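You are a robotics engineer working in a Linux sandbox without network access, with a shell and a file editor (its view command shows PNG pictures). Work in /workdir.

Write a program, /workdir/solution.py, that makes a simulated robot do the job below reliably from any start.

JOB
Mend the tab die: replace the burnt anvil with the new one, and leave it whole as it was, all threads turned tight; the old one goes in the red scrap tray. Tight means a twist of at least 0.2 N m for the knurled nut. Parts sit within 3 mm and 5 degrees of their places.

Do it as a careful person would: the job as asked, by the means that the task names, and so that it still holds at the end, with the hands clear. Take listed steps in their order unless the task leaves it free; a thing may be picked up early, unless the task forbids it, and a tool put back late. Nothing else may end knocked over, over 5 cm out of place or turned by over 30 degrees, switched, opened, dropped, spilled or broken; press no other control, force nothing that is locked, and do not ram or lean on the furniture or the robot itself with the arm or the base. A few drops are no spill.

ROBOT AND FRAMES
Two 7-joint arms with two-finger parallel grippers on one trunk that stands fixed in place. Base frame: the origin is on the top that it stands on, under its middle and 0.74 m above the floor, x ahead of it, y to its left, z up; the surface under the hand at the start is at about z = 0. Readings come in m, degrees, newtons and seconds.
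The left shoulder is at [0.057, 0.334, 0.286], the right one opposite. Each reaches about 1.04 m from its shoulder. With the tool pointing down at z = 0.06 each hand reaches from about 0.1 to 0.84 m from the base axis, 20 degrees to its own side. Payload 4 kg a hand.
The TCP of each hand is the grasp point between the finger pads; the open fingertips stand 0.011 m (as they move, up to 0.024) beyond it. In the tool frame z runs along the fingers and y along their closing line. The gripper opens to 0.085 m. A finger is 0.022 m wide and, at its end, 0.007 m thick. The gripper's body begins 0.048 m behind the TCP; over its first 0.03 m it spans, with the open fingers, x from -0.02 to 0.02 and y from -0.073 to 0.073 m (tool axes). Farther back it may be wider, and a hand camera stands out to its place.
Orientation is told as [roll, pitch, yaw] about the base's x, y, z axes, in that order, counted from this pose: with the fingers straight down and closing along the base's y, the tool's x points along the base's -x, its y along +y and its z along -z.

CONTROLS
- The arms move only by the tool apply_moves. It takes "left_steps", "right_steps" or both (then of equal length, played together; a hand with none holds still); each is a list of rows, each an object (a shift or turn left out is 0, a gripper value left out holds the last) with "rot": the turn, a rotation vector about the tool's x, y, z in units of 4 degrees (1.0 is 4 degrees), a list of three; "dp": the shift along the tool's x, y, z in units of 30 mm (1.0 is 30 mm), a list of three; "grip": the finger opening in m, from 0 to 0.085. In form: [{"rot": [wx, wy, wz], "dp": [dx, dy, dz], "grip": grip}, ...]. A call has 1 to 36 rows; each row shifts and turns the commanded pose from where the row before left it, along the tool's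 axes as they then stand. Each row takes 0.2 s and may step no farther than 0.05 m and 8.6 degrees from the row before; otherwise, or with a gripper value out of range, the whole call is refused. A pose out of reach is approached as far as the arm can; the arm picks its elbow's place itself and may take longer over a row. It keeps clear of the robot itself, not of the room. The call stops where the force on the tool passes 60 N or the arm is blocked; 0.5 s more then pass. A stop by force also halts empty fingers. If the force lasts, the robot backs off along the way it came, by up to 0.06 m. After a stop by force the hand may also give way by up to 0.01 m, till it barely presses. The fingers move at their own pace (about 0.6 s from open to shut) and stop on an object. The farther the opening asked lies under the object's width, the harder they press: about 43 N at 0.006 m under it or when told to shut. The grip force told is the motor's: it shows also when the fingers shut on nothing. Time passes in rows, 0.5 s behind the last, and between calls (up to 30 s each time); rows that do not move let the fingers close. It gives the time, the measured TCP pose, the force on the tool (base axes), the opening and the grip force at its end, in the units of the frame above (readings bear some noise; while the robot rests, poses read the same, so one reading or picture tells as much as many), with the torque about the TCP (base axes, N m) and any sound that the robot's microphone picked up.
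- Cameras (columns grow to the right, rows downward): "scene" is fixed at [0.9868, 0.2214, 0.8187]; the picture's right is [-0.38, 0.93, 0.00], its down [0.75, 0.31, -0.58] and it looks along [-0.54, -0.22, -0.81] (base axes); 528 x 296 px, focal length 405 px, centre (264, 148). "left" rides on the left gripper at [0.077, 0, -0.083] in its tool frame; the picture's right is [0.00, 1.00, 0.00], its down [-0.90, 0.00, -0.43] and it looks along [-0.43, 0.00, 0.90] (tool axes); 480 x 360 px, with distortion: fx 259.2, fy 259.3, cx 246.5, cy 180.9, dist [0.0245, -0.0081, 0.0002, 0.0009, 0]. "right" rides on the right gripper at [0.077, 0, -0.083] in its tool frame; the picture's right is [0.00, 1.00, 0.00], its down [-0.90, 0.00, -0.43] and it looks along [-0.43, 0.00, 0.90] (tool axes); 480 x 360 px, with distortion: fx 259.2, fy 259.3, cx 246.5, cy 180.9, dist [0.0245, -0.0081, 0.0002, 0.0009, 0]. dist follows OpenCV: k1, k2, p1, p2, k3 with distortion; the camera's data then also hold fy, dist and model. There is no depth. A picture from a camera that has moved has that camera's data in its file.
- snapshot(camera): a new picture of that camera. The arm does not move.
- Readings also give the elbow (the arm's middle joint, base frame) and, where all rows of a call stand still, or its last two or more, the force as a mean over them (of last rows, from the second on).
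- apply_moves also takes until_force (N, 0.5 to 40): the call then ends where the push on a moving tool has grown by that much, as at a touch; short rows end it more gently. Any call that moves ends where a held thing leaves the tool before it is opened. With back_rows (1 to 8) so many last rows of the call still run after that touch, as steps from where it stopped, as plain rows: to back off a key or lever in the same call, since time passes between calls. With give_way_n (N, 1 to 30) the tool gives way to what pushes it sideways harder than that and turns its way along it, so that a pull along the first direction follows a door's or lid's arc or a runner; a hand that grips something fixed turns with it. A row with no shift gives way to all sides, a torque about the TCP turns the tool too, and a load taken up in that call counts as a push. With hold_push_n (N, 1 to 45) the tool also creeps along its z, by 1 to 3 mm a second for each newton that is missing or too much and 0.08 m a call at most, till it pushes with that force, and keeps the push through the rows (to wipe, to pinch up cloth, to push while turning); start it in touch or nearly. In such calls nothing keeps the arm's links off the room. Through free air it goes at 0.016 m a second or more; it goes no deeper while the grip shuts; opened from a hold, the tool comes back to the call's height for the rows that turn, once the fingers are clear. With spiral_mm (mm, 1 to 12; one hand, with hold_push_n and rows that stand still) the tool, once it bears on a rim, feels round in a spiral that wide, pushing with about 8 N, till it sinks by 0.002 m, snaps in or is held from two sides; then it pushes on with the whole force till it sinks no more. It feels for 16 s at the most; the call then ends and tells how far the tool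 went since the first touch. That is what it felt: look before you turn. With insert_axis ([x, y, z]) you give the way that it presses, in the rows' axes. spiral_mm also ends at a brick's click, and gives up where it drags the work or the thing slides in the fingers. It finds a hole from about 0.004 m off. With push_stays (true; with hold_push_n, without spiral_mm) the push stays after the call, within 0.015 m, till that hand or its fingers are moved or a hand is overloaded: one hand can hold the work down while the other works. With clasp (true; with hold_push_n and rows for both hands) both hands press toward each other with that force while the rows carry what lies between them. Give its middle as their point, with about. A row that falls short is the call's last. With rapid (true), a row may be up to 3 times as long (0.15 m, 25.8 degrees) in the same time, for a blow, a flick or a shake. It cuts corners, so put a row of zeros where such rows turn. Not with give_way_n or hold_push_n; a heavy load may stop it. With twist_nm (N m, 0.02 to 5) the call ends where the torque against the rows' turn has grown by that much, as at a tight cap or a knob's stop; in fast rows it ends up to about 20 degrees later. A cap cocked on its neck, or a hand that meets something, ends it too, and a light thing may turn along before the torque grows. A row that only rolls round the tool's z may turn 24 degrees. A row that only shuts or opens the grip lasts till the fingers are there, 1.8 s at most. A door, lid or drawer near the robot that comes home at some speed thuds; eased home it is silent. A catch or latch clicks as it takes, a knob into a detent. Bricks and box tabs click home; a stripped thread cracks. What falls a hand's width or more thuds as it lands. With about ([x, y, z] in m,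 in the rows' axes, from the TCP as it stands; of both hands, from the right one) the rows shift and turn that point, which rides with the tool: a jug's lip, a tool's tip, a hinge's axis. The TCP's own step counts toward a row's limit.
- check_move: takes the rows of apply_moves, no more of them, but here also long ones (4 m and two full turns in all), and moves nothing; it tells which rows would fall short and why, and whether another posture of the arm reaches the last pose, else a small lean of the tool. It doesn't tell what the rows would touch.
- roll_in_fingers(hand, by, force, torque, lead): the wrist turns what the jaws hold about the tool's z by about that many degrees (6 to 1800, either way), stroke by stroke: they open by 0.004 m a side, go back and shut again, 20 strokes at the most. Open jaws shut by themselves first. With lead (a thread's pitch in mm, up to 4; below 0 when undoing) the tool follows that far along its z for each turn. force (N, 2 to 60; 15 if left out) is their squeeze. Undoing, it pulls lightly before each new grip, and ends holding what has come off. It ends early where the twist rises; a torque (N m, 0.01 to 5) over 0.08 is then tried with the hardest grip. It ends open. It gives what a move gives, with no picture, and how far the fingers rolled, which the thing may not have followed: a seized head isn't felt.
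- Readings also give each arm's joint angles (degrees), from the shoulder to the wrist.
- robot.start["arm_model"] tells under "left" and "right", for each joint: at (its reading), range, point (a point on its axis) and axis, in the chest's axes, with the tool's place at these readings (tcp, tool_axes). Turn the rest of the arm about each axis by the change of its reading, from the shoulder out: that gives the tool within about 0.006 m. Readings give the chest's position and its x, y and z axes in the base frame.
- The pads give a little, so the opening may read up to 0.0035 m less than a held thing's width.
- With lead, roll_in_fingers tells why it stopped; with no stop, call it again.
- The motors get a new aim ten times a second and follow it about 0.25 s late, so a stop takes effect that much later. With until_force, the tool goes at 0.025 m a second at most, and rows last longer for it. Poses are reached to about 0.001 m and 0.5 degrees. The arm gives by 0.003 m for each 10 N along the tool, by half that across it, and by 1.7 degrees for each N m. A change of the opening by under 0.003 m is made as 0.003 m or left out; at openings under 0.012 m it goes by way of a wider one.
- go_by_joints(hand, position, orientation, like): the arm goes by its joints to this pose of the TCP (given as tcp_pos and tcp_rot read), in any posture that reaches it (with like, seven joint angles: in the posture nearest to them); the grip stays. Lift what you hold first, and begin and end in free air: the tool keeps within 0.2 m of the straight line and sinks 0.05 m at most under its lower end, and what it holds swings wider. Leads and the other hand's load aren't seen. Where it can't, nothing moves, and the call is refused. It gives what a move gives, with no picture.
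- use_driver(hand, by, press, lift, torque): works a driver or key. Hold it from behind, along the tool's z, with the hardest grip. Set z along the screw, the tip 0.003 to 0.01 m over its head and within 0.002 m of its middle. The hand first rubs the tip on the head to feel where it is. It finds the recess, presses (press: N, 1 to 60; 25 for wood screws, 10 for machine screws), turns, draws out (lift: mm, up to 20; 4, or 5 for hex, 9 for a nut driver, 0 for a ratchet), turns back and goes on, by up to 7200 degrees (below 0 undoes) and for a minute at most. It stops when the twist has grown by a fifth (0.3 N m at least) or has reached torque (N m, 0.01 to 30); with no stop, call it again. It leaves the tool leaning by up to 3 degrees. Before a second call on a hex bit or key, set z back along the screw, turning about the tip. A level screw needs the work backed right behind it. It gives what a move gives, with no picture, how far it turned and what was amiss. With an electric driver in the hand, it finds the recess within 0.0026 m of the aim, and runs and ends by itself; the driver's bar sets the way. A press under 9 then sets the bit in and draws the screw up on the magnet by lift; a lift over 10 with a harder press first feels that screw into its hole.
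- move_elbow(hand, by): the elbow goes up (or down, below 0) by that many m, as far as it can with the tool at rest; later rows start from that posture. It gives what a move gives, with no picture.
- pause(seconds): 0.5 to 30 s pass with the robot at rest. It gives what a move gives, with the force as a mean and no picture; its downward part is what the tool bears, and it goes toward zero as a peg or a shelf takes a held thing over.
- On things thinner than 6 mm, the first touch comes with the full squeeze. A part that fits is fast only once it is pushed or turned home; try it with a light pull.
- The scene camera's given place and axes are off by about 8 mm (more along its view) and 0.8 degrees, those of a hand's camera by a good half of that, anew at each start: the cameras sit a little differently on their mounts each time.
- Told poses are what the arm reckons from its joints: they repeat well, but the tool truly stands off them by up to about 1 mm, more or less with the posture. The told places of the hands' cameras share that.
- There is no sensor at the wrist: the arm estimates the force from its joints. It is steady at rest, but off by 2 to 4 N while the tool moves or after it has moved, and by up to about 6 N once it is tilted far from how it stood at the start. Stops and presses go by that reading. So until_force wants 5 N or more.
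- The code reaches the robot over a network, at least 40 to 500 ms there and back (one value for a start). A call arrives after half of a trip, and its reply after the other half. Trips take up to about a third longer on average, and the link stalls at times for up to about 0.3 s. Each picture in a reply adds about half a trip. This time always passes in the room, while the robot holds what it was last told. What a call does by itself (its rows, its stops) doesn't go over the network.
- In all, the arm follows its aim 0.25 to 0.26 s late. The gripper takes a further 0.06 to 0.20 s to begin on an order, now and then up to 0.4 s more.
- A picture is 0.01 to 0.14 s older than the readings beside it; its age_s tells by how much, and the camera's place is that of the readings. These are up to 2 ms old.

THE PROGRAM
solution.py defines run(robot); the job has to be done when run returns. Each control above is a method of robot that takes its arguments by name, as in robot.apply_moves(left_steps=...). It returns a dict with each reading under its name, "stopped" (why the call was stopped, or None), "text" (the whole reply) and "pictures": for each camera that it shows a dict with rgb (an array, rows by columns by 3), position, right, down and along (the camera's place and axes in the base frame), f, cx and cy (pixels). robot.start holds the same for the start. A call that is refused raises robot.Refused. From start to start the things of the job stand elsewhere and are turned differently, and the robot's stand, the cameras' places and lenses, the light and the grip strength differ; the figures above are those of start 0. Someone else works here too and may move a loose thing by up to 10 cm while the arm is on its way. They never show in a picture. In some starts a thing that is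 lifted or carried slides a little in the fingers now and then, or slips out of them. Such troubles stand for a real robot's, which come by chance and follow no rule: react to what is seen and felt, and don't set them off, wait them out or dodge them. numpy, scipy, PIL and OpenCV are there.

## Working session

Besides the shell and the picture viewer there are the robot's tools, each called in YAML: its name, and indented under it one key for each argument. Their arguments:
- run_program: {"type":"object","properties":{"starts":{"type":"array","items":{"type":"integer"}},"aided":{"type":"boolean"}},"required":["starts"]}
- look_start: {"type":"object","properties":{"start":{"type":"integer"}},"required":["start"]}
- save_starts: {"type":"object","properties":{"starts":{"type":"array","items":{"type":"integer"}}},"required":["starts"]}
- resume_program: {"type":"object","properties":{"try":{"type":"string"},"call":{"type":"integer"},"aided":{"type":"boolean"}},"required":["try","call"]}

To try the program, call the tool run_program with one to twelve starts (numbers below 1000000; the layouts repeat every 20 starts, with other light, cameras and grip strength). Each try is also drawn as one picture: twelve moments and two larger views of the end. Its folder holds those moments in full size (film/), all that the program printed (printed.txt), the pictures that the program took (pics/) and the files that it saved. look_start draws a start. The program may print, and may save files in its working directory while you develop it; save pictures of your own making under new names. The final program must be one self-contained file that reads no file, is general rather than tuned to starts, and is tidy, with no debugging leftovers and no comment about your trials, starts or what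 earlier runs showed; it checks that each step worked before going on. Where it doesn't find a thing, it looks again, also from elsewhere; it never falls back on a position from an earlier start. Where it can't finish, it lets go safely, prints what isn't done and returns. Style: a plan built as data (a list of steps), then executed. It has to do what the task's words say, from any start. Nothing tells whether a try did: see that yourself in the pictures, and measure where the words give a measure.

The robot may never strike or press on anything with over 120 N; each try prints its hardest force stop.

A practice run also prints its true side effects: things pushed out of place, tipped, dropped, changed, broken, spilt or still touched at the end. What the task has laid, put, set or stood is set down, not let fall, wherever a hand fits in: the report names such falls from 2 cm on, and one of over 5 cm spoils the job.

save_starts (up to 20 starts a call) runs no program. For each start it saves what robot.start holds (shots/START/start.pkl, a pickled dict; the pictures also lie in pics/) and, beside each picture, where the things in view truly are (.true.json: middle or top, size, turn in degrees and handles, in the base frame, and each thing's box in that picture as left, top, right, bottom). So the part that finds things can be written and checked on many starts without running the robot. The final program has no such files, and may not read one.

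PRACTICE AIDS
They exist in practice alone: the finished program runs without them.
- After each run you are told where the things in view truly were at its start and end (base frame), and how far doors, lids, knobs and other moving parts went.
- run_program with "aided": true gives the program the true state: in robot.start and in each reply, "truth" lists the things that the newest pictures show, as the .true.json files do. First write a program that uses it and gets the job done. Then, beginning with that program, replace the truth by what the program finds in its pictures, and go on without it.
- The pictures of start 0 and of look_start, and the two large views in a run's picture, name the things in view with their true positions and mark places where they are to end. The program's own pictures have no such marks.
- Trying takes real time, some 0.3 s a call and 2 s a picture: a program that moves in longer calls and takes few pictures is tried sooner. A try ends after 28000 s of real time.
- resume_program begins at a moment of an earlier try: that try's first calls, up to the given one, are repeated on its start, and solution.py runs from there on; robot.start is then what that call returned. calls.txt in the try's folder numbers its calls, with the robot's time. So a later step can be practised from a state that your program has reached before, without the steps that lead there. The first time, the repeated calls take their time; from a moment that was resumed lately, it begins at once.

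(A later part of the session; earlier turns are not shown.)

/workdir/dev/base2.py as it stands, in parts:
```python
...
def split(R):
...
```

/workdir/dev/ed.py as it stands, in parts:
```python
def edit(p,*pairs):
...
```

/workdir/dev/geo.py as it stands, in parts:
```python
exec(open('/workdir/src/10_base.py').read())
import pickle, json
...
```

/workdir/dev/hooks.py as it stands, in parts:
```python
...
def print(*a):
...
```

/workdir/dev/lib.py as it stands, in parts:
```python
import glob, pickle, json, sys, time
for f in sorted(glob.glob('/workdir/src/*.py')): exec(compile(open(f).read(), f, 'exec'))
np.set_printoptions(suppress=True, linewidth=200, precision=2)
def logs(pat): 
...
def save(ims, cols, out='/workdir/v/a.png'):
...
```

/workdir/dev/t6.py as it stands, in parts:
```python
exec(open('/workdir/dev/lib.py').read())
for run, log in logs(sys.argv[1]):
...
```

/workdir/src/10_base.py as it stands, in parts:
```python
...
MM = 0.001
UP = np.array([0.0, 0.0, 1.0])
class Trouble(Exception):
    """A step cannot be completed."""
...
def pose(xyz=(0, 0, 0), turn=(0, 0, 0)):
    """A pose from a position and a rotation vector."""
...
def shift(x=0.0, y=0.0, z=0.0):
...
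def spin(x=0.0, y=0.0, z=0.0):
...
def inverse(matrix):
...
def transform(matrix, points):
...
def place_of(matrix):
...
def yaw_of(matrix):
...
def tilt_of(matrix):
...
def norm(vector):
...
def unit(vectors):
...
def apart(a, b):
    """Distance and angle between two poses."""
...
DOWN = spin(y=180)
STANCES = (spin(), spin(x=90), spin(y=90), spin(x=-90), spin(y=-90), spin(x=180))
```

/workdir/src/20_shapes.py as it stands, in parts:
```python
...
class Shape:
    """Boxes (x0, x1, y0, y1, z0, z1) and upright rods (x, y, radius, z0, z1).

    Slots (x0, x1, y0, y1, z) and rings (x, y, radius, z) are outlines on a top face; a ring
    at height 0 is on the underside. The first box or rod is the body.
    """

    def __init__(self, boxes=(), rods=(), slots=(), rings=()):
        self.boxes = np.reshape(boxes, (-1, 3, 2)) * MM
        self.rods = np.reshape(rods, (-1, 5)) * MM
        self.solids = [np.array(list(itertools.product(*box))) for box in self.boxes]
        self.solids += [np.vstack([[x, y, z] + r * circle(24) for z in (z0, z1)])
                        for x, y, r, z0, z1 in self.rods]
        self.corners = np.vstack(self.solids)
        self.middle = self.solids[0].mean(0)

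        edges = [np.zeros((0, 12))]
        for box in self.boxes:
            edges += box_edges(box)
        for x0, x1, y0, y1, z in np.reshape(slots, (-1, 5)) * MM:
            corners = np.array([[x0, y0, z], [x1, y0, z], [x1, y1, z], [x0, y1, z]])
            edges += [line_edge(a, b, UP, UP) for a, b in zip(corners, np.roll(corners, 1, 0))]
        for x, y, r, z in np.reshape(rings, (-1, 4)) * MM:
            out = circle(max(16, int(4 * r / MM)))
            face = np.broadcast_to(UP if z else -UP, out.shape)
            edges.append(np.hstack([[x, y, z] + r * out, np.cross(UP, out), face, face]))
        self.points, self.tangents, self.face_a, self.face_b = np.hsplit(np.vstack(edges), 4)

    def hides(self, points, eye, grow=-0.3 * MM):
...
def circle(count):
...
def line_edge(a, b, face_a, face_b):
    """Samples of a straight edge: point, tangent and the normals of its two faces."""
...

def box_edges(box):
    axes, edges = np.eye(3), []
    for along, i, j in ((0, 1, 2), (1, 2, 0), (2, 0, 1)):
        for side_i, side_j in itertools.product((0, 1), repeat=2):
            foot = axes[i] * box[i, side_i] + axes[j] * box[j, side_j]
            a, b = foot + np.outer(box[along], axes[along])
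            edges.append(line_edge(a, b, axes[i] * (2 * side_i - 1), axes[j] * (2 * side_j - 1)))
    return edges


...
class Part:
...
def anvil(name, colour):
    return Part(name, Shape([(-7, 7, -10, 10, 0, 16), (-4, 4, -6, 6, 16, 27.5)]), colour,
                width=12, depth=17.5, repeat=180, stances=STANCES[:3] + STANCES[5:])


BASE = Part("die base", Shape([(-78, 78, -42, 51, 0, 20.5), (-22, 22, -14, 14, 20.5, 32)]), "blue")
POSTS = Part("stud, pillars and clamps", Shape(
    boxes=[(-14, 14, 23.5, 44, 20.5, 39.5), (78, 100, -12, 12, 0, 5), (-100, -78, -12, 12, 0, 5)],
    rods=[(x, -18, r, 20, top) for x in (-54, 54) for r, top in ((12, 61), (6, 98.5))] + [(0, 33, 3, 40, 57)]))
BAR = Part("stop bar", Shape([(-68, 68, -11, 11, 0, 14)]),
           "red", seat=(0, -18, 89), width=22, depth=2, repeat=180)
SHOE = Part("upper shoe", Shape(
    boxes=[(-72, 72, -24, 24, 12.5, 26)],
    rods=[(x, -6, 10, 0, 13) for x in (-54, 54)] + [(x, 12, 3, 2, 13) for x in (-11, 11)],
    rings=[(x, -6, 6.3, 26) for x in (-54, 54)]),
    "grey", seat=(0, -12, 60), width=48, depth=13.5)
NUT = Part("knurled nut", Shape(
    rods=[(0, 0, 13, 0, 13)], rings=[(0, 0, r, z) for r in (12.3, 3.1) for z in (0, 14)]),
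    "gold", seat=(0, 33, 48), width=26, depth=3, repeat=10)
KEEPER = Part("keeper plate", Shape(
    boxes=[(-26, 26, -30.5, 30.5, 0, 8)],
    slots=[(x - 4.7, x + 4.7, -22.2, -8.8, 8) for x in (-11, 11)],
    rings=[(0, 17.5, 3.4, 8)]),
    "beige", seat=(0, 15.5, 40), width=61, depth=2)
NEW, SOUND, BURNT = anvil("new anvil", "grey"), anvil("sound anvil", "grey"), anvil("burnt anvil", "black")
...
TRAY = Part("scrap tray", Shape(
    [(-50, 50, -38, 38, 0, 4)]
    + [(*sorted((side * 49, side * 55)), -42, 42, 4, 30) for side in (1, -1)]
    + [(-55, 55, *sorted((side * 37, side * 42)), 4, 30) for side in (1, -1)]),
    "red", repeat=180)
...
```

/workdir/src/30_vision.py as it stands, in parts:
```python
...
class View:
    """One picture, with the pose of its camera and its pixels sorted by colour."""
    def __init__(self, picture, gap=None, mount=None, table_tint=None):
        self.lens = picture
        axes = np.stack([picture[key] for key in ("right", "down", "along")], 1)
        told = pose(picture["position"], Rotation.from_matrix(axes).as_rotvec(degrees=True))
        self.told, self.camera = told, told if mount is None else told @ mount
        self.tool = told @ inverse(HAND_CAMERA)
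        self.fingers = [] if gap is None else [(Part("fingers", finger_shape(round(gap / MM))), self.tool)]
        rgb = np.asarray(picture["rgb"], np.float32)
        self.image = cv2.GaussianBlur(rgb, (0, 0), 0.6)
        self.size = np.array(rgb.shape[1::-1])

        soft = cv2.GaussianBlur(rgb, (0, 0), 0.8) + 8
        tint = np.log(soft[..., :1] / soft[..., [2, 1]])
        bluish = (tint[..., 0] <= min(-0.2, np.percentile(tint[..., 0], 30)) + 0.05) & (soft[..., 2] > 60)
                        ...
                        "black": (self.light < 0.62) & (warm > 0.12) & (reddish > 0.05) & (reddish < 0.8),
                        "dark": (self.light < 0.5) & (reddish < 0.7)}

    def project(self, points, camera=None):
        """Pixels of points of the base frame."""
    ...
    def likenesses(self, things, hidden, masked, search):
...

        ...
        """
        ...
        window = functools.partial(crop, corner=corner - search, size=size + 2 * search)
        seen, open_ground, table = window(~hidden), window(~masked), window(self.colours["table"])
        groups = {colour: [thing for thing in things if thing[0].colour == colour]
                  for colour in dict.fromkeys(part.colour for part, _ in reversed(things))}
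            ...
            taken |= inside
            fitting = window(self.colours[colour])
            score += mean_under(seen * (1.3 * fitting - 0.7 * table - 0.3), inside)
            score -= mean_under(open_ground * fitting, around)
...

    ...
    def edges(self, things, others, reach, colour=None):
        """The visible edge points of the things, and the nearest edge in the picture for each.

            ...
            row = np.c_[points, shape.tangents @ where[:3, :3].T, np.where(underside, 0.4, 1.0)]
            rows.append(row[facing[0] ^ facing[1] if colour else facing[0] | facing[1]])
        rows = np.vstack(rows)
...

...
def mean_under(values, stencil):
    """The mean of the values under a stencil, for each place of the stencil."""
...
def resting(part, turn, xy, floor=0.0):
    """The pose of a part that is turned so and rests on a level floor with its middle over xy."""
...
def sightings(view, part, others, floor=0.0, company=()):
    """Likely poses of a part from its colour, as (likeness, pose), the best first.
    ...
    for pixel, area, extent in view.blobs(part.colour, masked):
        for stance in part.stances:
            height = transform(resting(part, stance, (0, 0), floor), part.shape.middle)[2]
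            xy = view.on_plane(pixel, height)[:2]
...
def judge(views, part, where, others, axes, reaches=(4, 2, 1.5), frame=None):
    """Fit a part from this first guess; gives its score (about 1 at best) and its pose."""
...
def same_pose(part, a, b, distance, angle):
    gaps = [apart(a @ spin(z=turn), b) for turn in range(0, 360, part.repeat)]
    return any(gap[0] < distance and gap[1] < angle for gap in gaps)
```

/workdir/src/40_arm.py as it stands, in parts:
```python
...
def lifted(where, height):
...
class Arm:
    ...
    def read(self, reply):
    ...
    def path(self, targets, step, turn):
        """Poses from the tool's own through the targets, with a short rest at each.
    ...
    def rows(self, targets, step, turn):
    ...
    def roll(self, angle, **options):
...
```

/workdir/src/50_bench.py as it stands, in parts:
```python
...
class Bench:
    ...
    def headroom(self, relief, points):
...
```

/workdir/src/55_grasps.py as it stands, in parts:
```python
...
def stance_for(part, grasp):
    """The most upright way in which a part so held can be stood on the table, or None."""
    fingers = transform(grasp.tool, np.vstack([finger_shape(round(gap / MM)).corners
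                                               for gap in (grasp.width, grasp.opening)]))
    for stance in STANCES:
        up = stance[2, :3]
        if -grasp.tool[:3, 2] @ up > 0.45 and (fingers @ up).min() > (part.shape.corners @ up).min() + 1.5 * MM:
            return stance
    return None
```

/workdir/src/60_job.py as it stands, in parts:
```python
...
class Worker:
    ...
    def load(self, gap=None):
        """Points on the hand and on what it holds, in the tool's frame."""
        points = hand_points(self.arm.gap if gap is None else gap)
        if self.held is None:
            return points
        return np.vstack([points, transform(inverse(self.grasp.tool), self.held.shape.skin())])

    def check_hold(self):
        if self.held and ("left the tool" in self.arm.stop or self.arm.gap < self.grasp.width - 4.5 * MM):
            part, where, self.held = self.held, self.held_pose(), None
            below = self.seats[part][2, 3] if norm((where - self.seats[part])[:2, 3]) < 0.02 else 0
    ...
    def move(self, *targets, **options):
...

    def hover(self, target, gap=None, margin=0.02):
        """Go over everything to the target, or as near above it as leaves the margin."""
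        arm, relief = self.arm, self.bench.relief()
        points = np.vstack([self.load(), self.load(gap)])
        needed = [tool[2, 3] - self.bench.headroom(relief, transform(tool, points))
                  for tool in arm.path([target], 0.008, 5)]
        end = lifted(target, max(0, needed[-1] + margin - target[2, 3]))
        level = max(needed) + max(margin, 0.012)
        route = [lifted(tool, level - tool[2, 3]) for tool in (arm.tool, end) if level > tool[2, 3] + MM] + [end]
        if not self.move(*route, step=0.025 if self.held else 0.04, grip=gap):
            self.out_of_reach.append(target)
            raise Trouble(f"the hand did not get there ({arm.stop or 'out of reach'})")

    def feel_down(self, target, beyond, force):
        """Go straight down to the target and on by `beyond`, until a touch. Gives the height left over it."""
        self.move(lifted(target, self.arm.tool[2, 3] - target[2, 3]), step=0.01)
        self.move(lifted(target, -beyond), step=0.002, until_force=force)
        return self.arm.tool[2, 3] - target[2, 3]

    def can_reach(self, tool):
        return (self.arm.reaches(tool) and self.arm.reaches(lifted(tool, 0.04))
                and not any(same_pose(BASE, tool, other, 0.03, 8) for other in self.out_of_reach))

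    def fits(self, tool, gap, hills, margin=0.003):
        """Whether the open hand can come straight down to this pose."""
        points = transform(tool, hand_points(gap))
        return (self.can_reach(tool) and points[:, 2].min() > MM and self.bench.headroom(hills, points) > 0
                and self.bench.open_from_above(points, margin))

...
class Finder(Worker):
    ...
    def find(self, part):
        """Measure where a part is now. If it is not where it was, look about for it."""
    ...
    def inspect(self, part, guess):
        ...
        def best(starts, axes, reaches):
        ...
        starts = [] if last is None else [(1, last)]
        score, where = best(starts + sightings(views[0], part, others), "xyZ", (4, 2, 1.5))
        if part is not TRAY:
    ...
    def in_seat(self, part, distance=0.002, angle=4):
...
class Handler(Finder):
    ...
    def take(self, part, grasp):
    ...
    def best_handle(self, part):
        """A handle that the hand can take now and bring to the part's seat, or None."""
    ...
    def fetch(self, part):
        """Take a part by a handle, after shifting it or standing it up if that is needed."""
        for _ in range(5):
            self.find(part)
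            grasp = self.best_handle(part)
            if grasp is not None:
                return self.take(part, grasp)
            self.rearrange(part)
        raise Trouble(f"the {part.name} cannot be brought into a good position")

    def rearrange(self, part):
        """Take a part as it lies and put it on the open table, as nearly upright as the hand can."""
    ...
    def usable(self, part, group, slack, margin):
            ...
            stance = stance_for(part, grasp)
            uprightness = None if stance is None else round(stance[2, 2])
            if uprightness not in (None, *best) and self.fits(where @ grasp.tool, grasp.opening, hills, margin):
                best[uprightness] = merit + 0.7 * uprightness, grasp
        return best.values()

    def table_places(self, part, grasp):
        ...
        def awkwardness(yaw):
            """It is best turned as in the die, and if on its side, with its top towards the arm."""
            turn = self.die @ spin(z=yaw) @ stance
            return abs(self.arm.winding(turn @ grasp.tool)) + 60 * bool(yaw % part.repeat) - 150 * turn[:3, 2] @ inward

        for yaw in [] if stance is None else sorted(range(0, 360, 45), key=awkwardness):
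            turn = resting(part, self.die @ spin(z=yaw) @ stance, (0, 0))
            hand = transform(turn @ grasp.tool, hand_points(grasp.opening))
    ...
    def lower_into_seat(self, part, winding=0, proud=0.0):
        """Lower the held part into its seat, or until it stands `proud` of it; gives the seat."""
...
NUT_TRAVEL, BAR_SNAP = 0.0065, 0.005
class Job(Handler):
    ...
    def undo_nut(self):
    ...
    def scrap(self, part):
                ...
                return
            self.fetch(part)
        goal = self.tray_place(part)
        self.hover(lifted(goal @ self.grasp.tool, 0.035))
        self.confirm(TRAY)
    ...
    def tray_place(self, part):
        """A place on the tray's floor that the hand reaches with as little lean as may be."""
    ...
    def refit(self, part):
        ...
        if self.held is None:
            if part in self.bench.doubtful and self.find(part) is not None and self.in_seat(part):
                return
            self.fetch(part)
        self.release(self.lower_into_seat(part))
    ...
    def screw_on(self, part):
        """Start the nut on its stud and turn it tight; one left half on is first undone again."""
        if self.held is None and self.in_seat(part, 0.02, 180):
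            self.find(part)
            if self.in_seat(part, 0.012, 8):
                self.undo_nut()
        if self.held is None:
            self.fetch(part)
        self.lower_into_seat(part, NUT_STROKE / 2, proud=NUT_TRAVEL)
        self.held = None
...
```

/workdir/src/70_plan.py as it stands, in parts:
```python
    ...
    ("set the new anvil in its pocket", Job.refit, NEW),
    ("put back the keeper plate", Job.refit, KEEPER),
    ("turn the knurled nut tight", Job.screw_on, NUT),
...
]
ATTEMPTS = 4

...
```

resume_program:
  try: "018_start1"
  call: 165
  aided: true

```text
start 1: the program ran to its end; ended at 465 s after 6 calls; force stops 0; side effects: die keeper is still touched; picture: runs/020_start1/film.png
truly, at the start (base frame, m): anvil middle [0.511, 0.075, 0.038], turned -180.0 degrees; new anvil middle [0.587, 0.003, 0.014], turned 86.0 degrees; keeper plate middle [0.5, 0.091, 0.044], turned -180.0 degrees; upper die shoe middle [0.5, 0.063, 0.073], turned -180.0 degrees; knurled nut middle [0.5, 0.108, 0.055], turned -180.0 degrees; stop bar middle [0.5, 0.057, 0.096], turned 180.0 degrees; burnt anvil middle [0.489, 0.075, 0.038], turned -180.0 degrees; red scrap tray top [0.715, 0.02, 0.004], turned -177.0 degrees; anvil holder middle [0.35, -0.015, 0.005], turned 180.0 degrees; die leaflet middle [0.592, -0.294, 0.133], turned 179.0 degrees
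truly, at the end (base frame, m): anvil middle [0.511, 0.075, 0.038], turned 180.0 degrees; new anvil middle [0.489, 0.075, 0.038], turned -180.0 degrees; keeper plate middle [0.348, 0.15, 0.114], turned -180.0 degrees; upper die shoe middle [0.485, 0.21, 0.013], turned -180.0 degrees; knurled nut middle [0.636, 0.15, 0.007], turned -132.0 degrees; stop bar middle [0.485, -0.046, 0.007], turned -180.0 degrees; burnt anvil middle [0.716, 0.02, 0.018], turned 154.0 degrees; red scrap tray top [0.715, 0.02, 0.004], turned -177.0 degrees; anvil holder middle [0.35, -0.015, 0.005], turned 180.0 degrees; scrap tray middle [0.715, 0.02, 0.015], turned -177.0 degrees
0.0612
[0.3294 0.31   0.1307] 0.0612  
[0.3494 0.15   0.1307] 0.0612  
[{'name': 'keeper plate', 'centre': [0.348, 0.15, 0.114], 'size': [0.052, 0.061, 0.008], 'yaw': -180.0, 'tilt': 0, 'foot_top_z': [0.11, 0.118]}]
```

```bash
cd /workdir; python dev/part.py 'knurled nut' 50 3 4 018_start3:50,52,53,54,56,57,58,59,64,65,66,67
```

```text
(no output)
```

View /workdir/v/a.png

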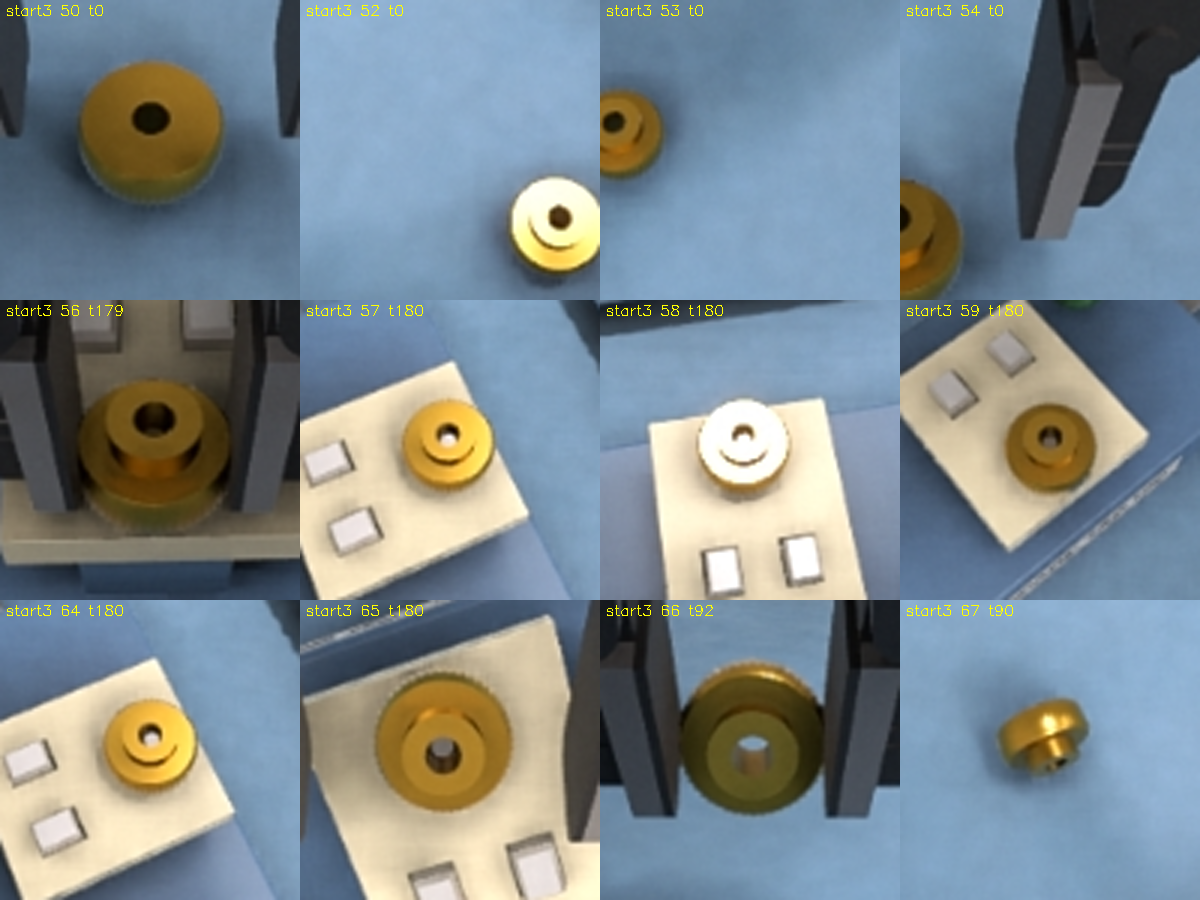

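```bash
cd /workdir; cat > dev/t7.py <<'EOF'
exec(open('/workdir/dev/lib.py').read())
log = next(logs('018_start3'))[1]
def rod_edges(r, z0, z1):
    out = circle(max(16, int(4 * r))); rows = []
    for z, face in ((z0, -UP), (z1, UP)):
        rows.append(np.hstack([([0, 0, z] + r * out) * MM, np.cross(UP, out), np.broadcast_to(face, out.shape), out]))
    return rows
def nut(R, r, h, H=14):
    s = Shape(rods=[(0, 0, R, h, H), (0, 0, r, 0, h)], rings=[(0, 0, 3.1, z) for z in (0, H)])
    e = np.vstack([np.hstack([s.points, s.tangents, s.face_a, s.face_b])] + rod_edges(R, h, H) + rod_edges(r, 0, h))
    s.points, s.tangents, s.face_a, s.face_b = np.hsplit(e, 4)
    return Part('nut', s, 'gold')
views = [View(log[i]['pic'], log[i]['gap'], log[i]['mount'], log[i]['tint']) for i in (57, 58, 59, 64, 65)]
w = shift(0.5493, 0.1083, 0.062) @ spin(x=180)
res = []
for R in (12.5, 12.8, 13.1):
  for r in (7, 7.5, 8):
    for h in (5, 6, 7):
        p = nut(R, r, h); th, sup = fit(views, [(p, w)], 'xyz', (3, 1.5, 1.2))
        res.append((sup, R, r, h, place_of(th[0][1]) * 1000))
for x in sorted(res, key=lambda x: -x[0])[:8]: print(x)
_, R, r, h, _ = max(res, key=lambda x: x[0]); p = nut(R, r, h); ims = []
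for i, w0, ax in ((65, w, 'xyz'), (56, w, 'xy'), (64, w, 'xy'), (50, shift(0.4142, 0.1503, 0), 'xy'), (67, None, 'xyZ'), (66, None, 'xyzXYZ')):
    e = log[i]; v = View(e['pic'], e['gap'], e['mount'], e['tint'])
    if i == 67: w0 = resting(p, log[67]['places']['knurled nut'], (0.420, 0.185))
    if i == 66: w0 = v.tool @ inverse(e['held'][1])
    th, sup = fit([v], [(p, w0)], ax, (8, 4, 2, 1.5)); print(i, sup, place_of(th[0][1]) * 1000, tilt_of(th[0][1]))
    c = v.project(transform(th[0][1], p.shape.middle)).astype(int); E = v.edges(th, [], 1.5)
    im = cv2.resize(e['pic']['rgb'][c[1]-36:c[1]+36, c[0]-36:c[0]+36, ::-1].copy(), None, fx=6, fy=6, interpolation=cv2.INTER_CUBIC)
    for q in (v.project(E.points) - c + 36.5) * 6: cv2.circle(im, tuple(q.astype(int).tolist()), 1, (255, 0, 255), -1)
    ims.append(im[::-1, ::-1])
save(ims, 3)
EOF
python dev/t7.py
```

```text
(np.float64(0.6613777425571492), 12.5, 7.5, 5, array([549.44, 108.28,  63.09]))
(np.float64(0.6544470231317223), 12.5, 7.5, 6, array([549.49, 108.21,  63.85]))
(np.float64(0.6507292745350638), 12.5, 7, 5, array([549.43, 108.16,  62.85]))
(np.float64(0.6436307080075986), 12.5, 7, 6, array([549.51, 108.16,  63.67]))
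(np.float64(0.6313386599245532), 12.8, 7, 6, array([549.6 , 108.13,  63.07]))
(np.float64(0.6294215016825453), 12.5, 7.5, 7, array([549.48, 108.21,  64.6 ]))
(np.float64(0.6263286170298747), 12.8, 7, 7, array([549.65, 108.13,  63.89]))
(np.float64(0.6260500734080868), 12.8, 7.5, 7, array([549.6 , 108.17,  64.01]))
65 0.7441818337069159 [549.87 108.61  64.31] 180.0
56 0.6725751612968925 [548.88 108.04  62.  ] 180.0
64 0.7676465755309552 [549. 108.  62.] 180.0
50 0.6680193568810026 [414.45 150.48   0.  ] 0.0
67 0.6957496350358786 [426.09 184.9   12.5 ] 90.0
66 0.7181123509480445 [422.01 181.88  36.6 ] 93.26302924253437
```

View /workdir/v/a.png

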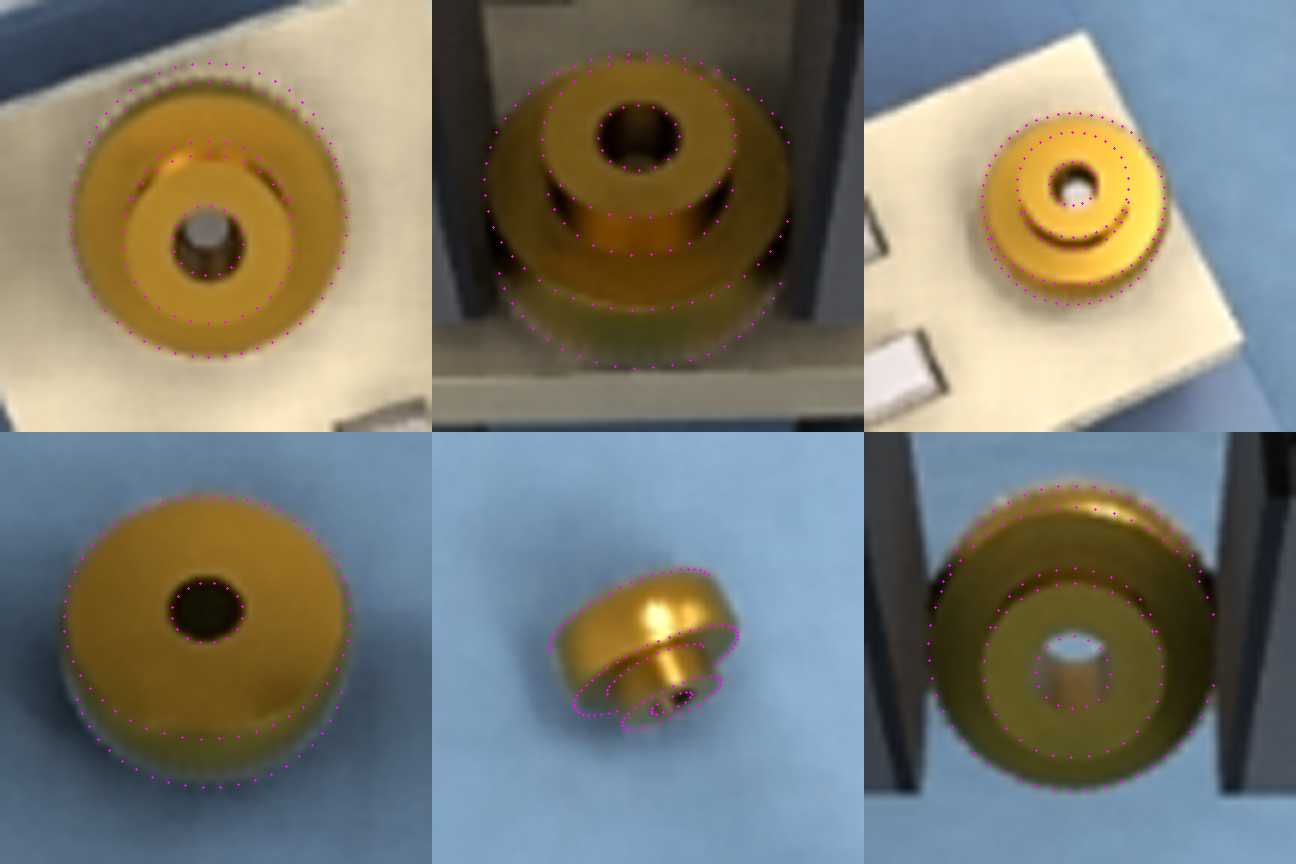

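```bash
cd /workdir; cp -r src /tmp/src_v2; cat dev/ed.py; cat > /tmp/e1.py <<'EOF'
exec(open('/workdir/dev/ed.py').read())
edit('/workdir/src/10_base.py',
 ('STANCES = (spin(), spin(x=90), spin(y=90), spin(x=-90), spin(y=-90), spin(x=180))',
  '# The ways a part can lie. The later in the list, the more it takes to stand it upright.\n'
  'STANCES = (spin(), spin(y=90), spin(y=-90), spin(x=90), spin(x=-90), spin(x=180))'))
edit('/workdir/src/20_shapes.py',
 ('''    at height 0 is on the underside. The first box or rod is the body.
    """

    def __init__(self, boxes=(), rods=(), slots=(), rings=()):''',
  '''    at height 0 is on the underside. The first box or rod is the body. Rough rods only take up
    room: their edges are not looked for.
    """

    def __init__(self, boxes=(), rods=(), slots=(), rings=(), rough_rods=()):'''),
 ('self.rods = np.reshape(rods, (-1, 5)) * MM', 'self.rods = np.reshape([*rods, *rough_rods], (-1, 5)) * MM'),
 ('''            edges += box_edges(box)
''', '''            edges += box_edges(box)
        for rod in self.rods[:len(rods)]:
            edges += rod_edges(*rod)
'''),
 ('''            out = circle(max(16, int(4 * r / MM)))
            face = np.broadcast_to(UP if z else -UP, out.shape)
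            edges.append(np.hstack([[x, y, z] + r * out, np.cross(UP, out), face, face]))
        self.points, self.tangents, self.face_a, self.face_b = np.hsplit(np.vstack(edges), 4)
''', '''            edges.append(round_edge([x, y, z], r, UP if z else -UP, flat=True))
        self.points, self.tangents, self.face_a, self.face_b = np.hsplit(np.vstack(edges), 4)
        bend = (self.face_a * self.face_b).sum(1)
        self.smooth = (bend > 0.5) & (bend < 0.999)
'''),
 ('''def box_edges(box):''', '''def round_edge(middle, radius, face, flat=False):
    out = circle(max(16, int(4 * radius / MM)))
    face = np.broadcast_to(face, out.shape)
    return np.hstack([middle + radius * out, np.cross(UP, out), face, face if flat else out])


def rod_edges(x, y, radius, z0, z1):
    """The two rims, and smooth edges along the rod, which show only where they are its outline."""
    facets = circle(24)
    edges = [round_edge([x, y, z0], radius, -UP), round_edge([x, y, z1], radius, UP)]
    for a, b in zip(facets, np.roll(facets, 1, 0)):
        foot = [x, y, 0] + radius * unit(a + b)
        edges.append(line_edge(foot + z0 * UP, foot + z1 * UP, a, b))
    return edges


def box_edges(box):'''),
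 ('stances=STANCES[:3] + STANCES[5:])', 'stances=STANCES[:2] + STANCES[3::2])'),
 ('''    rods=[(x, -18, r, 20, top) for x in (-54, 54) for r, top in ((12, 61), (6, 98.5))] + [(0, 33, 3, 40, 57)]))''',
  '''    rough_rods=[(x, -18, r, 20, top) for x in (-54, 54) for r, top in ((12, 61), (6, 98.5))]
    + [(0, 33, 3, 40, 57)]))'''),
 ('''    rods=[(0, 0, 13, 0, 13)], rings=[(0, 0, r, z) for r in (12.3, 3.1) for z in (0, 14)]),
    "gold", seat=(0, 33, 48), width=26, depth=3, repeat=10)''',
  '''    rods=[(0, 0, 12.7, 5.6, 14), (0, 0, 7.5, 0, 5.6)], rings=[(0, 0, 3.1, z) for z in (0, 14)]),
    "gold", seat=(0, 33, 48), width=26, depth=3, repeat=5, stances=STANCES[:2] + STANCES[5:])'''),
 ('''"grey", seat=(0, -12, 60), width=48, depth=13.5)''', '''"grey", seat=(0, -12, 60), width=48, depth=13.5, stances=STANCES[:1] + STANCES[3:])'''),
 ('''width=22, depth=2, repeat=180)''', '''width=22, depth=2, repeat=180, stances=STANCES[:1] + STANCES[3::2])'''),
)
edit('/workdir/src/30_vision.py',
 ('''                        "dark": (self.light < 0.5) & (reddish < 0.7)}''',
  '''                        "dark": (self.light < 0.5) & (reddish < 0.7), "glare": rgb.min(2) > 235}'''),
 ('''            score += mean_under(seen * (1.3 * fitting - 0.7 * table - 0.3), inside)''',
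  '''            score += mean_under(seen * (1.3 * np.maximum(fitting, 0.6 * glare) - 0.7 * table - 0.3), inside)'''),
 ('''        seen, open_ground, table = window(~hidden), window(~masked), window(self.colours["table"])
''', '''        seen, open_ground, table, glare = map(window, (~hidden, ~masked, self.colours["table"], self.colours["glare"]))
'''),
 ('''            rows.append(row[facing[0] ^ facing[1] if colour else facing[0] | facing[1]])''',
  '''            rows.append(row[np.where(shape.smooth | bool(colour), facing[0] ^ facing[1], facing[0] | facing[1])])'''),
 ('''        for stance in part.stances:
''', '''        for stance in STANCES[:1] if company else part.stances:
'''),
 ('''    gaps = [apart(a @ spin(z=turn), b) for turn in range(0, 360, part.repeat)]
    return any(gap[0] < distance and gap[1] < angle for gap in gaps)''',
  '''    change = inverse(a) @ b
    return (norm(place_of(change)) < distance and tilt_of(change) < angle
            and abs(math.remainder(yaw_of(change), part.repeat)) < angle)'''),
)
EOF
python /tmp/e1.py; cat > dev/t8.py <<'EOF'
# re-judge logged views of a part at its believed pose, with the current models
exec(open('/workdir/dev/lib.py').read())
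P = {p.name: p for p in (BASE, POSTS, BAR, SHOE, NUT, KEEPER, NEW, SOUND, BURNT, TRAY)}
N = {'upper shoe': 'upper die shoe'}
part = P[sys.argv[2]]; rows = []
for run, log in logs(sys.argv[1]):
    for i, e in enumerate(log[:-1]):
        t = next((t for t in e['truth'] or [] if t['name'] == N.get(part.name, part.name)), None)
        if not t or e['mount'] is None or t['tilt'] > 3: continue
        v = View(e['pic'], e['gap'], e['mount'], e['tint'])
        mid = (part.shape.corners.min(0) + part.shape.corners.max(0)) / 2
        w = pose(t['centre'], (0, 0, t['yaw'] + 180)) @ shift(*-mid)
        if norm((place_of(v.tool) - place_of(w))[:2]) > 0.03 or v.tool[2, 3] - w[2, 3] > 0.16: continue
        others = [(P[n], x) for n, x in e['places'].items() if n != part.name]
        if part is NUT and 'upper shoe' in e['places'] and e['places']['upper shoe'][2, 3] > 0.03: continue
        s, f = judge([v], part, w, others, 'xyZ')
        rows.append((s, *(place_of(f) - place_of(w))[:2] * 1000, bool(e['held'])))
        if s < 0.6: print(run, i, e['tag'], round(s, 2), bool(e['held']))
r = np.array(rows)
for h in (0, 1):
    q = r[r[:, 3] == h]; print(h, len(q), 'score', np.percentile(q[:, 0], [0, 10, 50]), 'err', q[:, 1:3].mean(0), q[:, 1:3].std(0))
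EOF
python dev/t8.py '018*' 'knurled nut';  python dev/t8.py '018*' 'upper shoe'; sed 's#/workdir/src#/tmp/src_v2#' dev/lib.py > /tmp/lib2.py; sed 's#/workdir/dev/lib.py#/tmp/lib2.py#' dev/t8.py > /tmp/t8old.py; echo OLD; python /tmp/t8old.py '018*' 'knurled nut' | tail -2;  python /tmp/t8old.py '018*' 'upper shoe' | tail -2
```

```text
def edit(p,*pairs):
    p='/workdir/'+p; s=open(p).read()
    for a,b in pairs:
        if isinstance(a,tuple):
            i=s.index(a[0]); j=s.index(a[1],i); s=s[:i]+b+s[j:]
        else:
            assert a in s, a
            s=s.replace(a,b)
    open(p,'w').write(s)
018_start0 59 turn the knurled nut tight 0.46 False
018_start0 66 turn the knurled nut tight 0.46 False
018_start1 61 turn the knurled nut tight 0.47 False
018_start2 50 turn the knurled nut tight 0.48 False
018_start4 51 turn the knurled nut tight 0.49 False
018_start4 58 turn the knurled nut tight 0.48 False
018_start4 65 turn the knurled nut tight 0.48 False
018_start5 48 turn the knurled nut tight 0.47 False
018_start6 50 turn the knurled nut tight 0.46 False
018_start7 48 turn the knurled nut tight 0.46 False
018_start9 44 turn the knurled nut tight 0.57 False
018_start9 51 turn the knurled nut tight 0.53 False
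018_start10 56 turn the knurled nut tight 0.45 False
018_start11 48 turn the knurled nut tight 0.48 False
018_start12 58 turn the knurled nut tight 0.46 False
0 102 score [0.45 0.48 0.84] err [0.27 0.25] [0.62 0.48]
1 40 score [0.66 0.74 0.8 ] err [0.14 0.29] [0.57 0.44]
018_start0 76 press the stop bar home 0.45 True
018_start1 71 press the stop bar home 0.44 True
018_start2 60 press the stop bar home 0.37 True
018_start4 75 press the stop bar home 0.41 True
018_start5 58 press the stop bar home 0.4 True
018_start6 60 press the stop bar home 0.4 True
018_start7 59 press the stop bar home 0.42 True
018_start9 63 press the stop bar home 0.47 True
018_start10 76 press the stop bar home 0.43 True
018_start11 58 press the stop bar home 0.44 True
018_start12 68 press the stop bar home 0.41 True
0 144 score [0.74 0.79 0.92] err [0.26 0.09] [0.63 0.44]
1 35 score [0.37 0.41 0.79] err [0.05 0.03] [0.59 0.51]
OLD
0 102 score [0.45 0.48 0.84] err [0.27 0.25] [0.62 0.48]
1 40 score [0.66 0.74 0.8 ] err [0.14 0.29] [0.57 0.44]
0 144 score [0.74 0.79 0.92] err [0.26 0.09] [0.63 0.44]
1 35 score [0.37 0.41 0.79] err [0.05 0.03] [0.59 0.51]Traceback (most recent call last):
  File "/tmp/e1.py", line 2, in <module>
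    edit('/workdir/src/10_base.py',
    ~~~~^^^^^^^^^^^^^^^^^^^^^^^^^^^
     ('STANCES = (spin(), spin(x=90), spin(y=90), spin(x=-90), spin(y=-90), spin(x=180))',
     ^^^^^^^^^^^^^^^^^^^^^^^^^^^^^^^^^^^^^^^^^^^^^^^^^^^^^^^^^^^^^^^^^^^^^^^^^^^^^^^^^^^^^
      '# The ways a part can lie. The later in the list, the more it takes to stand it upright.\n'
      ^^^^^^^^^^^^^^^^^^^^^^^^^^^^^^^^^^^^^^^^^^^^^^^^^^^^^^^^^^^^^^^^^^^^^^^^^^^^^^^^^^^^^^^^^^^^
      'STANCES = (spin(), spin(y=90), spin(y=-90), spin(x=90), spin(x=-90), spin(x=180))'))
      ^^^^^^^^^^^^^^^^^^^^^^^^^^^^^^^^^^^^^^^^^^^^^^^^^^^^^^^^^^^^^^^^^^^^^^^^^^^^^^^^^^^^^
  File "<string>", line 2, in edit
FileNotFoundError: [Errno 2] No such file or directory: '/workdir//workdir/src/10_base.py'
```

```bash
cd /workdir; sed -i "s#'/workdir/src#'src#" /tmp/e1.py; python /tmp/e1.py; python dev/t8.py '018*' 'knurled nut' | tail -6;  python dev/t8.py '018*' 'upper shoe' | tail -2
```

```text
018_start9 44 turn the knurled nut tight 0.57 False
018_start9 51 turn the knurled nut tight 0.54 False
018_start10 56 turn the knurled nut tight 0.37 False
018_start12 58 turn the knurled nut tight 0.56 False
0 102 score [0.37 0.6  0.85] err [0.22 0.36] [0.64 0.47]
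1 40 score [0.73 0.76 0.82] err [0.06 0.1 ] [0.56 0.5 ]
0 144 score [0.74 0.79 0.92] err [0.26 0.09] [0.63 0.44]
1 35 score [0.37 0.41 0.79] err [0.05 0.03] [0.59 0.51]
```

```bash
cd /workdir; cat > dev/t9.py <<'EOF'
exec(open('/workdir/dev/lib.py').read())
for a in sys.argv[1:]:
    run, i = a.split(':'); e = next(logs(run))[1][int(i)]
    v = View(e['pic'], e['gap'], e['mount'], e['tint']); t = next(t for t in e['truth'] if t['name'] == 'knurled nut')
    c = v.project(np.array(t['centre']) + [0, 0, 0.007]).astype(int)
    print(a, v.table_tint, [e['pic']['rgb'][c[1] + dy, c[0] + dx].tolist() for dx, dy in ((8, 0), (-8, 0), (0, 8), (0, -8))])
EOF
python dev/t9.py 018_start10:56 018_start9:44 018_start9:51 018_start12:58 018_start0:59
```

```text
018_start10:56 [-0.45 -0.28] [[234, 238, 219], [236, 240, 219], [233, 236, 210], [234, 238, 221]]
018_start9:44 [-0.35 -0.21] [[255, 250, 171], [254, 250, 208], [255, 251, 203], [255, 251, 180]]
018_start9:51 [-0.35 -0.21] [[255, 255, 245], [255, 255, 182], [255, 255, 227], [255, 255, 212]]
018_start12:58 [-0.4  -0.23] [[255, 252, 243], [255, 251, 242], [255, 252, 236], [255, 251, 246]]
018_start0:59 [-0.34 -0.23] [[239, 236, 216], [237, 236, 212], [243, 241, 215], [240, 239, 216]]
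```

```bash
cd /workdir; cat > /tmp/e2.py <<'EOF'
exec(open('/workdir/dev/ed.py').read())
edit('src/30_vision.py',
 ('"glare": rgb.min(2) > 235}', '"glare": rgb.min(2) > 195}'),
 ('''            score += mean_under(seen * (1.3 * np.maximum(fitting, 0.6 * glare) - 0.7 * table - 0.3), inside)''',
  '''            credit = np.maximum(fitting, 0.6 * glare * ~table) if colour == "gold" else fitting
            score += mean_under(seen * (1.3 * credit - 0.7 * table - 0.3), inside)'''),
 ('"glare": rgb.min(2) > 195}', '"glare": pale & (rgb.min(2) > 195)}'),
 ('0.6 * glare * ~table)', '0.6 * glare)'),
)
edit('src/60_job.py',
 (('    def hover(self', '    def feel_down'), '''    def hover(self, target, gap=None, margin=0.02):
        """Go over everything to the target, or as near above it as leaves the margin.

        A held part is taken round tall things, so that it is never higher than need be.
        """
        arm, relief = self.arm, self.bench.relief()
        points = np.vstack([self.load(), self.load(gap)])

        def needed(tool):
            return tool[2, 3] - self.bench.headroom(relief, transform(tool, points))

        def level(way):
            return max(map(needed, arm.path(way, 0.008, 5))) + max(margin, 0.012)

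        def cost(way):
            return level(way) + 0.1 * sum(norm((b - a)[:2, 3]) for a, b in zip([arm.tool] + way, way))

        end = lifted(target, max(0, needed(target) + margin - target[2, 3]))
        detours = [shift(*0.1 * side) @ tool for tool in (arm.tool, end) for side in circle(12) if self.held]
        way = min([[end]] + [[tool, end] for tool in detours if self.can_reach(tool)], key=cost)
        height = level(way)
        first, *between, last = [lifted(tool, max(0, height - tool[2, 3])) for tool in [arm.tool] + way]
        route = [first] * (height > arm.tool[2, 3] + MM) + between + [last] * (height > end[2, 3] + MM) + [end]
        if not self.move(*route, step=0.025 if self.held else 0.04, grip=gap):
            self.out_of_reach.append(target)
            raise Trouble(f"the hand did not get there ({arm.stop or 'out of reach'})")

'''),
 ('''        score, where = best(starts + sightings(views[0], part, others), "xyZ", (4, 2, 1.5))''',
  '''        starts += sorted((item for view in views for item in sightings(view, part, others)), key=lambda item: -item[0])
        score, where = best(starts, "xyZ", (4, 2, 1.5))'''),
 ('''            uprightness = None if stance is None else round(stance[2, 2])
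            if uprightness not in (None, *best) and self.fits(where @ grasp.tool, grasp.opening, hills, margin):
                best[uprightness] = merit + 0.7 * uprightness, grasp
''', '''            if stance not in (None, *best) and self.fits(where @ grasp.tool, grasp.opening, hills, margin):
                best[stance] = merit - 0.7 * math.ceil(stance / 2), grasp
'''),
 ('''            turn = self.die @ spin(z=yaw) @ stance
''', '''            turn = self.die @ spin(z=yaw) @ STANCES[stance]
'''),
 ('resting(part, self.die @ spin(z=yaw) @ stance, (0, 0))', 'resting(part, self.die @ spin(z=yaw) @ STANCES[stance], (0, 0))'),
 ('''        for _ in range(5):
            self.find(part)
            grasp = self.best_handle(part)
            if grasp is not None:
                return self.take(part, grasp)
            self.rearrange(part)
''', '''        for _ in range(5):
            grasp = self.best_handle(part)
            if grasp is not None:
                return self.take(part, grasp)
            self.rearrange(part)
            self.find(part)
'''),
 ('"""Take a part by a handle, after', '"""Take a part that was just found by a handle, after'),
 ('''                return
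            self.fetch(part)
        goal = self.tray_place(part)''', '''                return
            self.find(part)
            self.fetch(part)
        goal = self.tray_place(part)'''),
 ('''            if part in self.bench.doubtful and self.find(part) is not None and self.in_seat(part):
                return
''', '''            self.find(part)
            if self.in_seat(part):
                return
'''),
 ('''        if self.held is None and self.in_seat(part, 0.02, 180):
            self.find(part)
            if self.in_seat(part, 0.012, 8):
                self.undo_nut()
        if self.held is None:
            self.fetch(part)
''', '''        if self.held is None:
            self.find(part)
            if self.in_seat(part, 0.012, 8):
                self.undo_nut()
            else:
                self.fetch(part)
'''),
 ('''        if self.held is None:
            self.fetch(part)
        seat = self.lower_into_seat(part, proud=BAR_SNAP)''', '''        if self.held is None:
            self.find(part)
            self.fetch(part)
        seat = self.lower_into_seat(part, proud=BAR_SNAP)'''),
)
edit('src/55_grasps.py',
 ('"""The most upright way in which a part so held can be stood on the table, or None."""', '"""The index of the best stance in which a part so held can be put on the table, or None."""'),
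 ('    for stance in STANCES:\n', '    for index, stance in enumerate(STANCES):\n'),
 ('            return stance\n', '            return index\n'),
)
edit('src/70_plan.py',
 ('''    ("put back the keeper plate"''', '''    ("see that the sound anvil is still in its pocket", Job.refit, SOUND),
    ("put back the keeper plate"'''),
 ('ATTEMPTS = 4', 'ATTEMPTS = 7'),
)
EOF
python /tmp/e2.py; python dev/t8.py '018*' 'knurled nut' | tail -6; cat dev/t4.py; cat dev/t3.py
```

```text
0 102 score [0.62 0.69 0.85] err [0.22 0.36] [0.64 0.47]
1 40 score [0.73 0.76 0.82] err [0.06 0.1 ] [0.56 0.5 ]
exec(open('/workdir/dev/t3.py').read().split("if __name__")[0])
import types
class FakeArm(Arm):
    def __init__(s):
        s.side='left'; s.sign=1; s.shoulder=np.array([0.057,0.334,0.286]); s.gap=0.085
    def can_follow(s, t): return True
def plan(run, i, part, where):
    e = next(logs(run))[1][i]
    job = Job(None); job.arm = FakeArm(); job.die = e['places']['die base']; job.bench = Bench(place_of(job.die)); job.bench.bare[:] = 1
    for n, w in e['places'].items(): job.bench.put(P[n], w)
    job.bench.put(POSTS, job.die); w = job.die @ where; job.bench.put(part, w)
    def take(p, g):
        t = inverse(job.die) @ w @ g.tool
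        print('  take width %.1f slack %.0f' % (g.width * 1000, g.slack * 1000), 'tips', transform(t, [0, 0, tip_length(g.width)]) * 1000, 'z', t[:3, 2], 'y', t[:3, 1]); job.g = g
    job.take = take; job.set_down = lambda goal: print('  down tilt', round(tilt_of(goal)), 'lean', round(tilt_of(goal @ job.g.tool @ DOWN)), place_of(goal))
    t0 = time.time()
    try: job.rearrange(part)
    except Trouble as t: print('  ', t)
    print('  time %.1f' % (time.time() - t0))
mid = np.array([0, 0, 0.01375])
for name, c, t in [('tilt -y', (-11, -5, 40), spin(x=52)), ('tilt +y', (-11, 5, 40), spin(x=-52)), ('tilt -x', (-16, 0, 38), spin(y=-48)), ('tilt +x', (-8, 0, 39), spin(y=20)),
                   ('on plate', (-40, 20, 27.5), spin(z=30) @ spin(y=90)), ('beside holder', (-11, -26, 27.5), spin(z=10) @ spin(y=90)), ('table lying', (-100, -90, 7), spin(z=70) @ spin(y=90)),
                   ('table lying x', (-100, -90, 10), spin(z=20) @ spin(x=90)), ('upside', (-100, -90, 13.75), spin(x=180))]:
    print(name); plan('017_start3', 33, BURNT, shift(*np.array(c) * MM) @ t @ shift(*-mid))
exec(open('/workdir/dev/lib.py').read())
P = {p.name: p for p in (BASE, POSTS, BAR, SHOE, NUT, KEEPER, NEW, BURNT, SOUND, TRAY)}
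N = {'upper shoe': 'upper die shoe'}
def case(run, idx, part):
    log = next(logs(run))[1]; E = [log[i] for i in idx]
    views = [View(e['pic'], e['gap'], e['mount'], e['tint']) for e in E]
    others = [(P[n], w) for n, w in E[0]['places'].items() if n != part.name] + [(POSTS, E[0]['places']['die base'])]
    t = next(t for t in E[0]['truth'] if t['name'] == N.get(part.name, part.name))
    t0 = time.time(); found = tumbled(views, part, others, np.array(t['centre']) + [0.015, -0.012, 0.02]); t1 = time.time()
    mid = (part.shape.corners.min(0) + part.shape.corners.max(0)) / 2
    print(run, part.name, 'true tilt', t['tilt'], f'time {t1 - t0:.1f}')
    out = []
    for sc, w in distinct(found, part, 16):
        s, w2 = judge(views, part, w, others, 'xyzXYZ', (8, 4, 2, 1.5))
        out.append((s, sc, tilt_of(w), tilt_of(w2), (transform(w2, mid) - t['centre']) * 1000))
    for o in sorted(out, key=lambda o: -o[0])[:5]: print('   %.2f from %.2f tilt %.0f -> %.0f' % o[:4], o[4])
    print('   fit time', round(time.time() - t1, 1))
if __name__ == '__main__':
    case('017_start3', (33, 34, 35), BURNT)
    case('017_start1', (43, 44, 45), NEW)
    case('017_start6', (36, 37, 38), NEW)
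    case('017_start6', (42, 43, 44), NEW)
    case('017_start6', (1, 3, 5), BAR)
    case('017_start6', (27, 28, 30), NUT)
```

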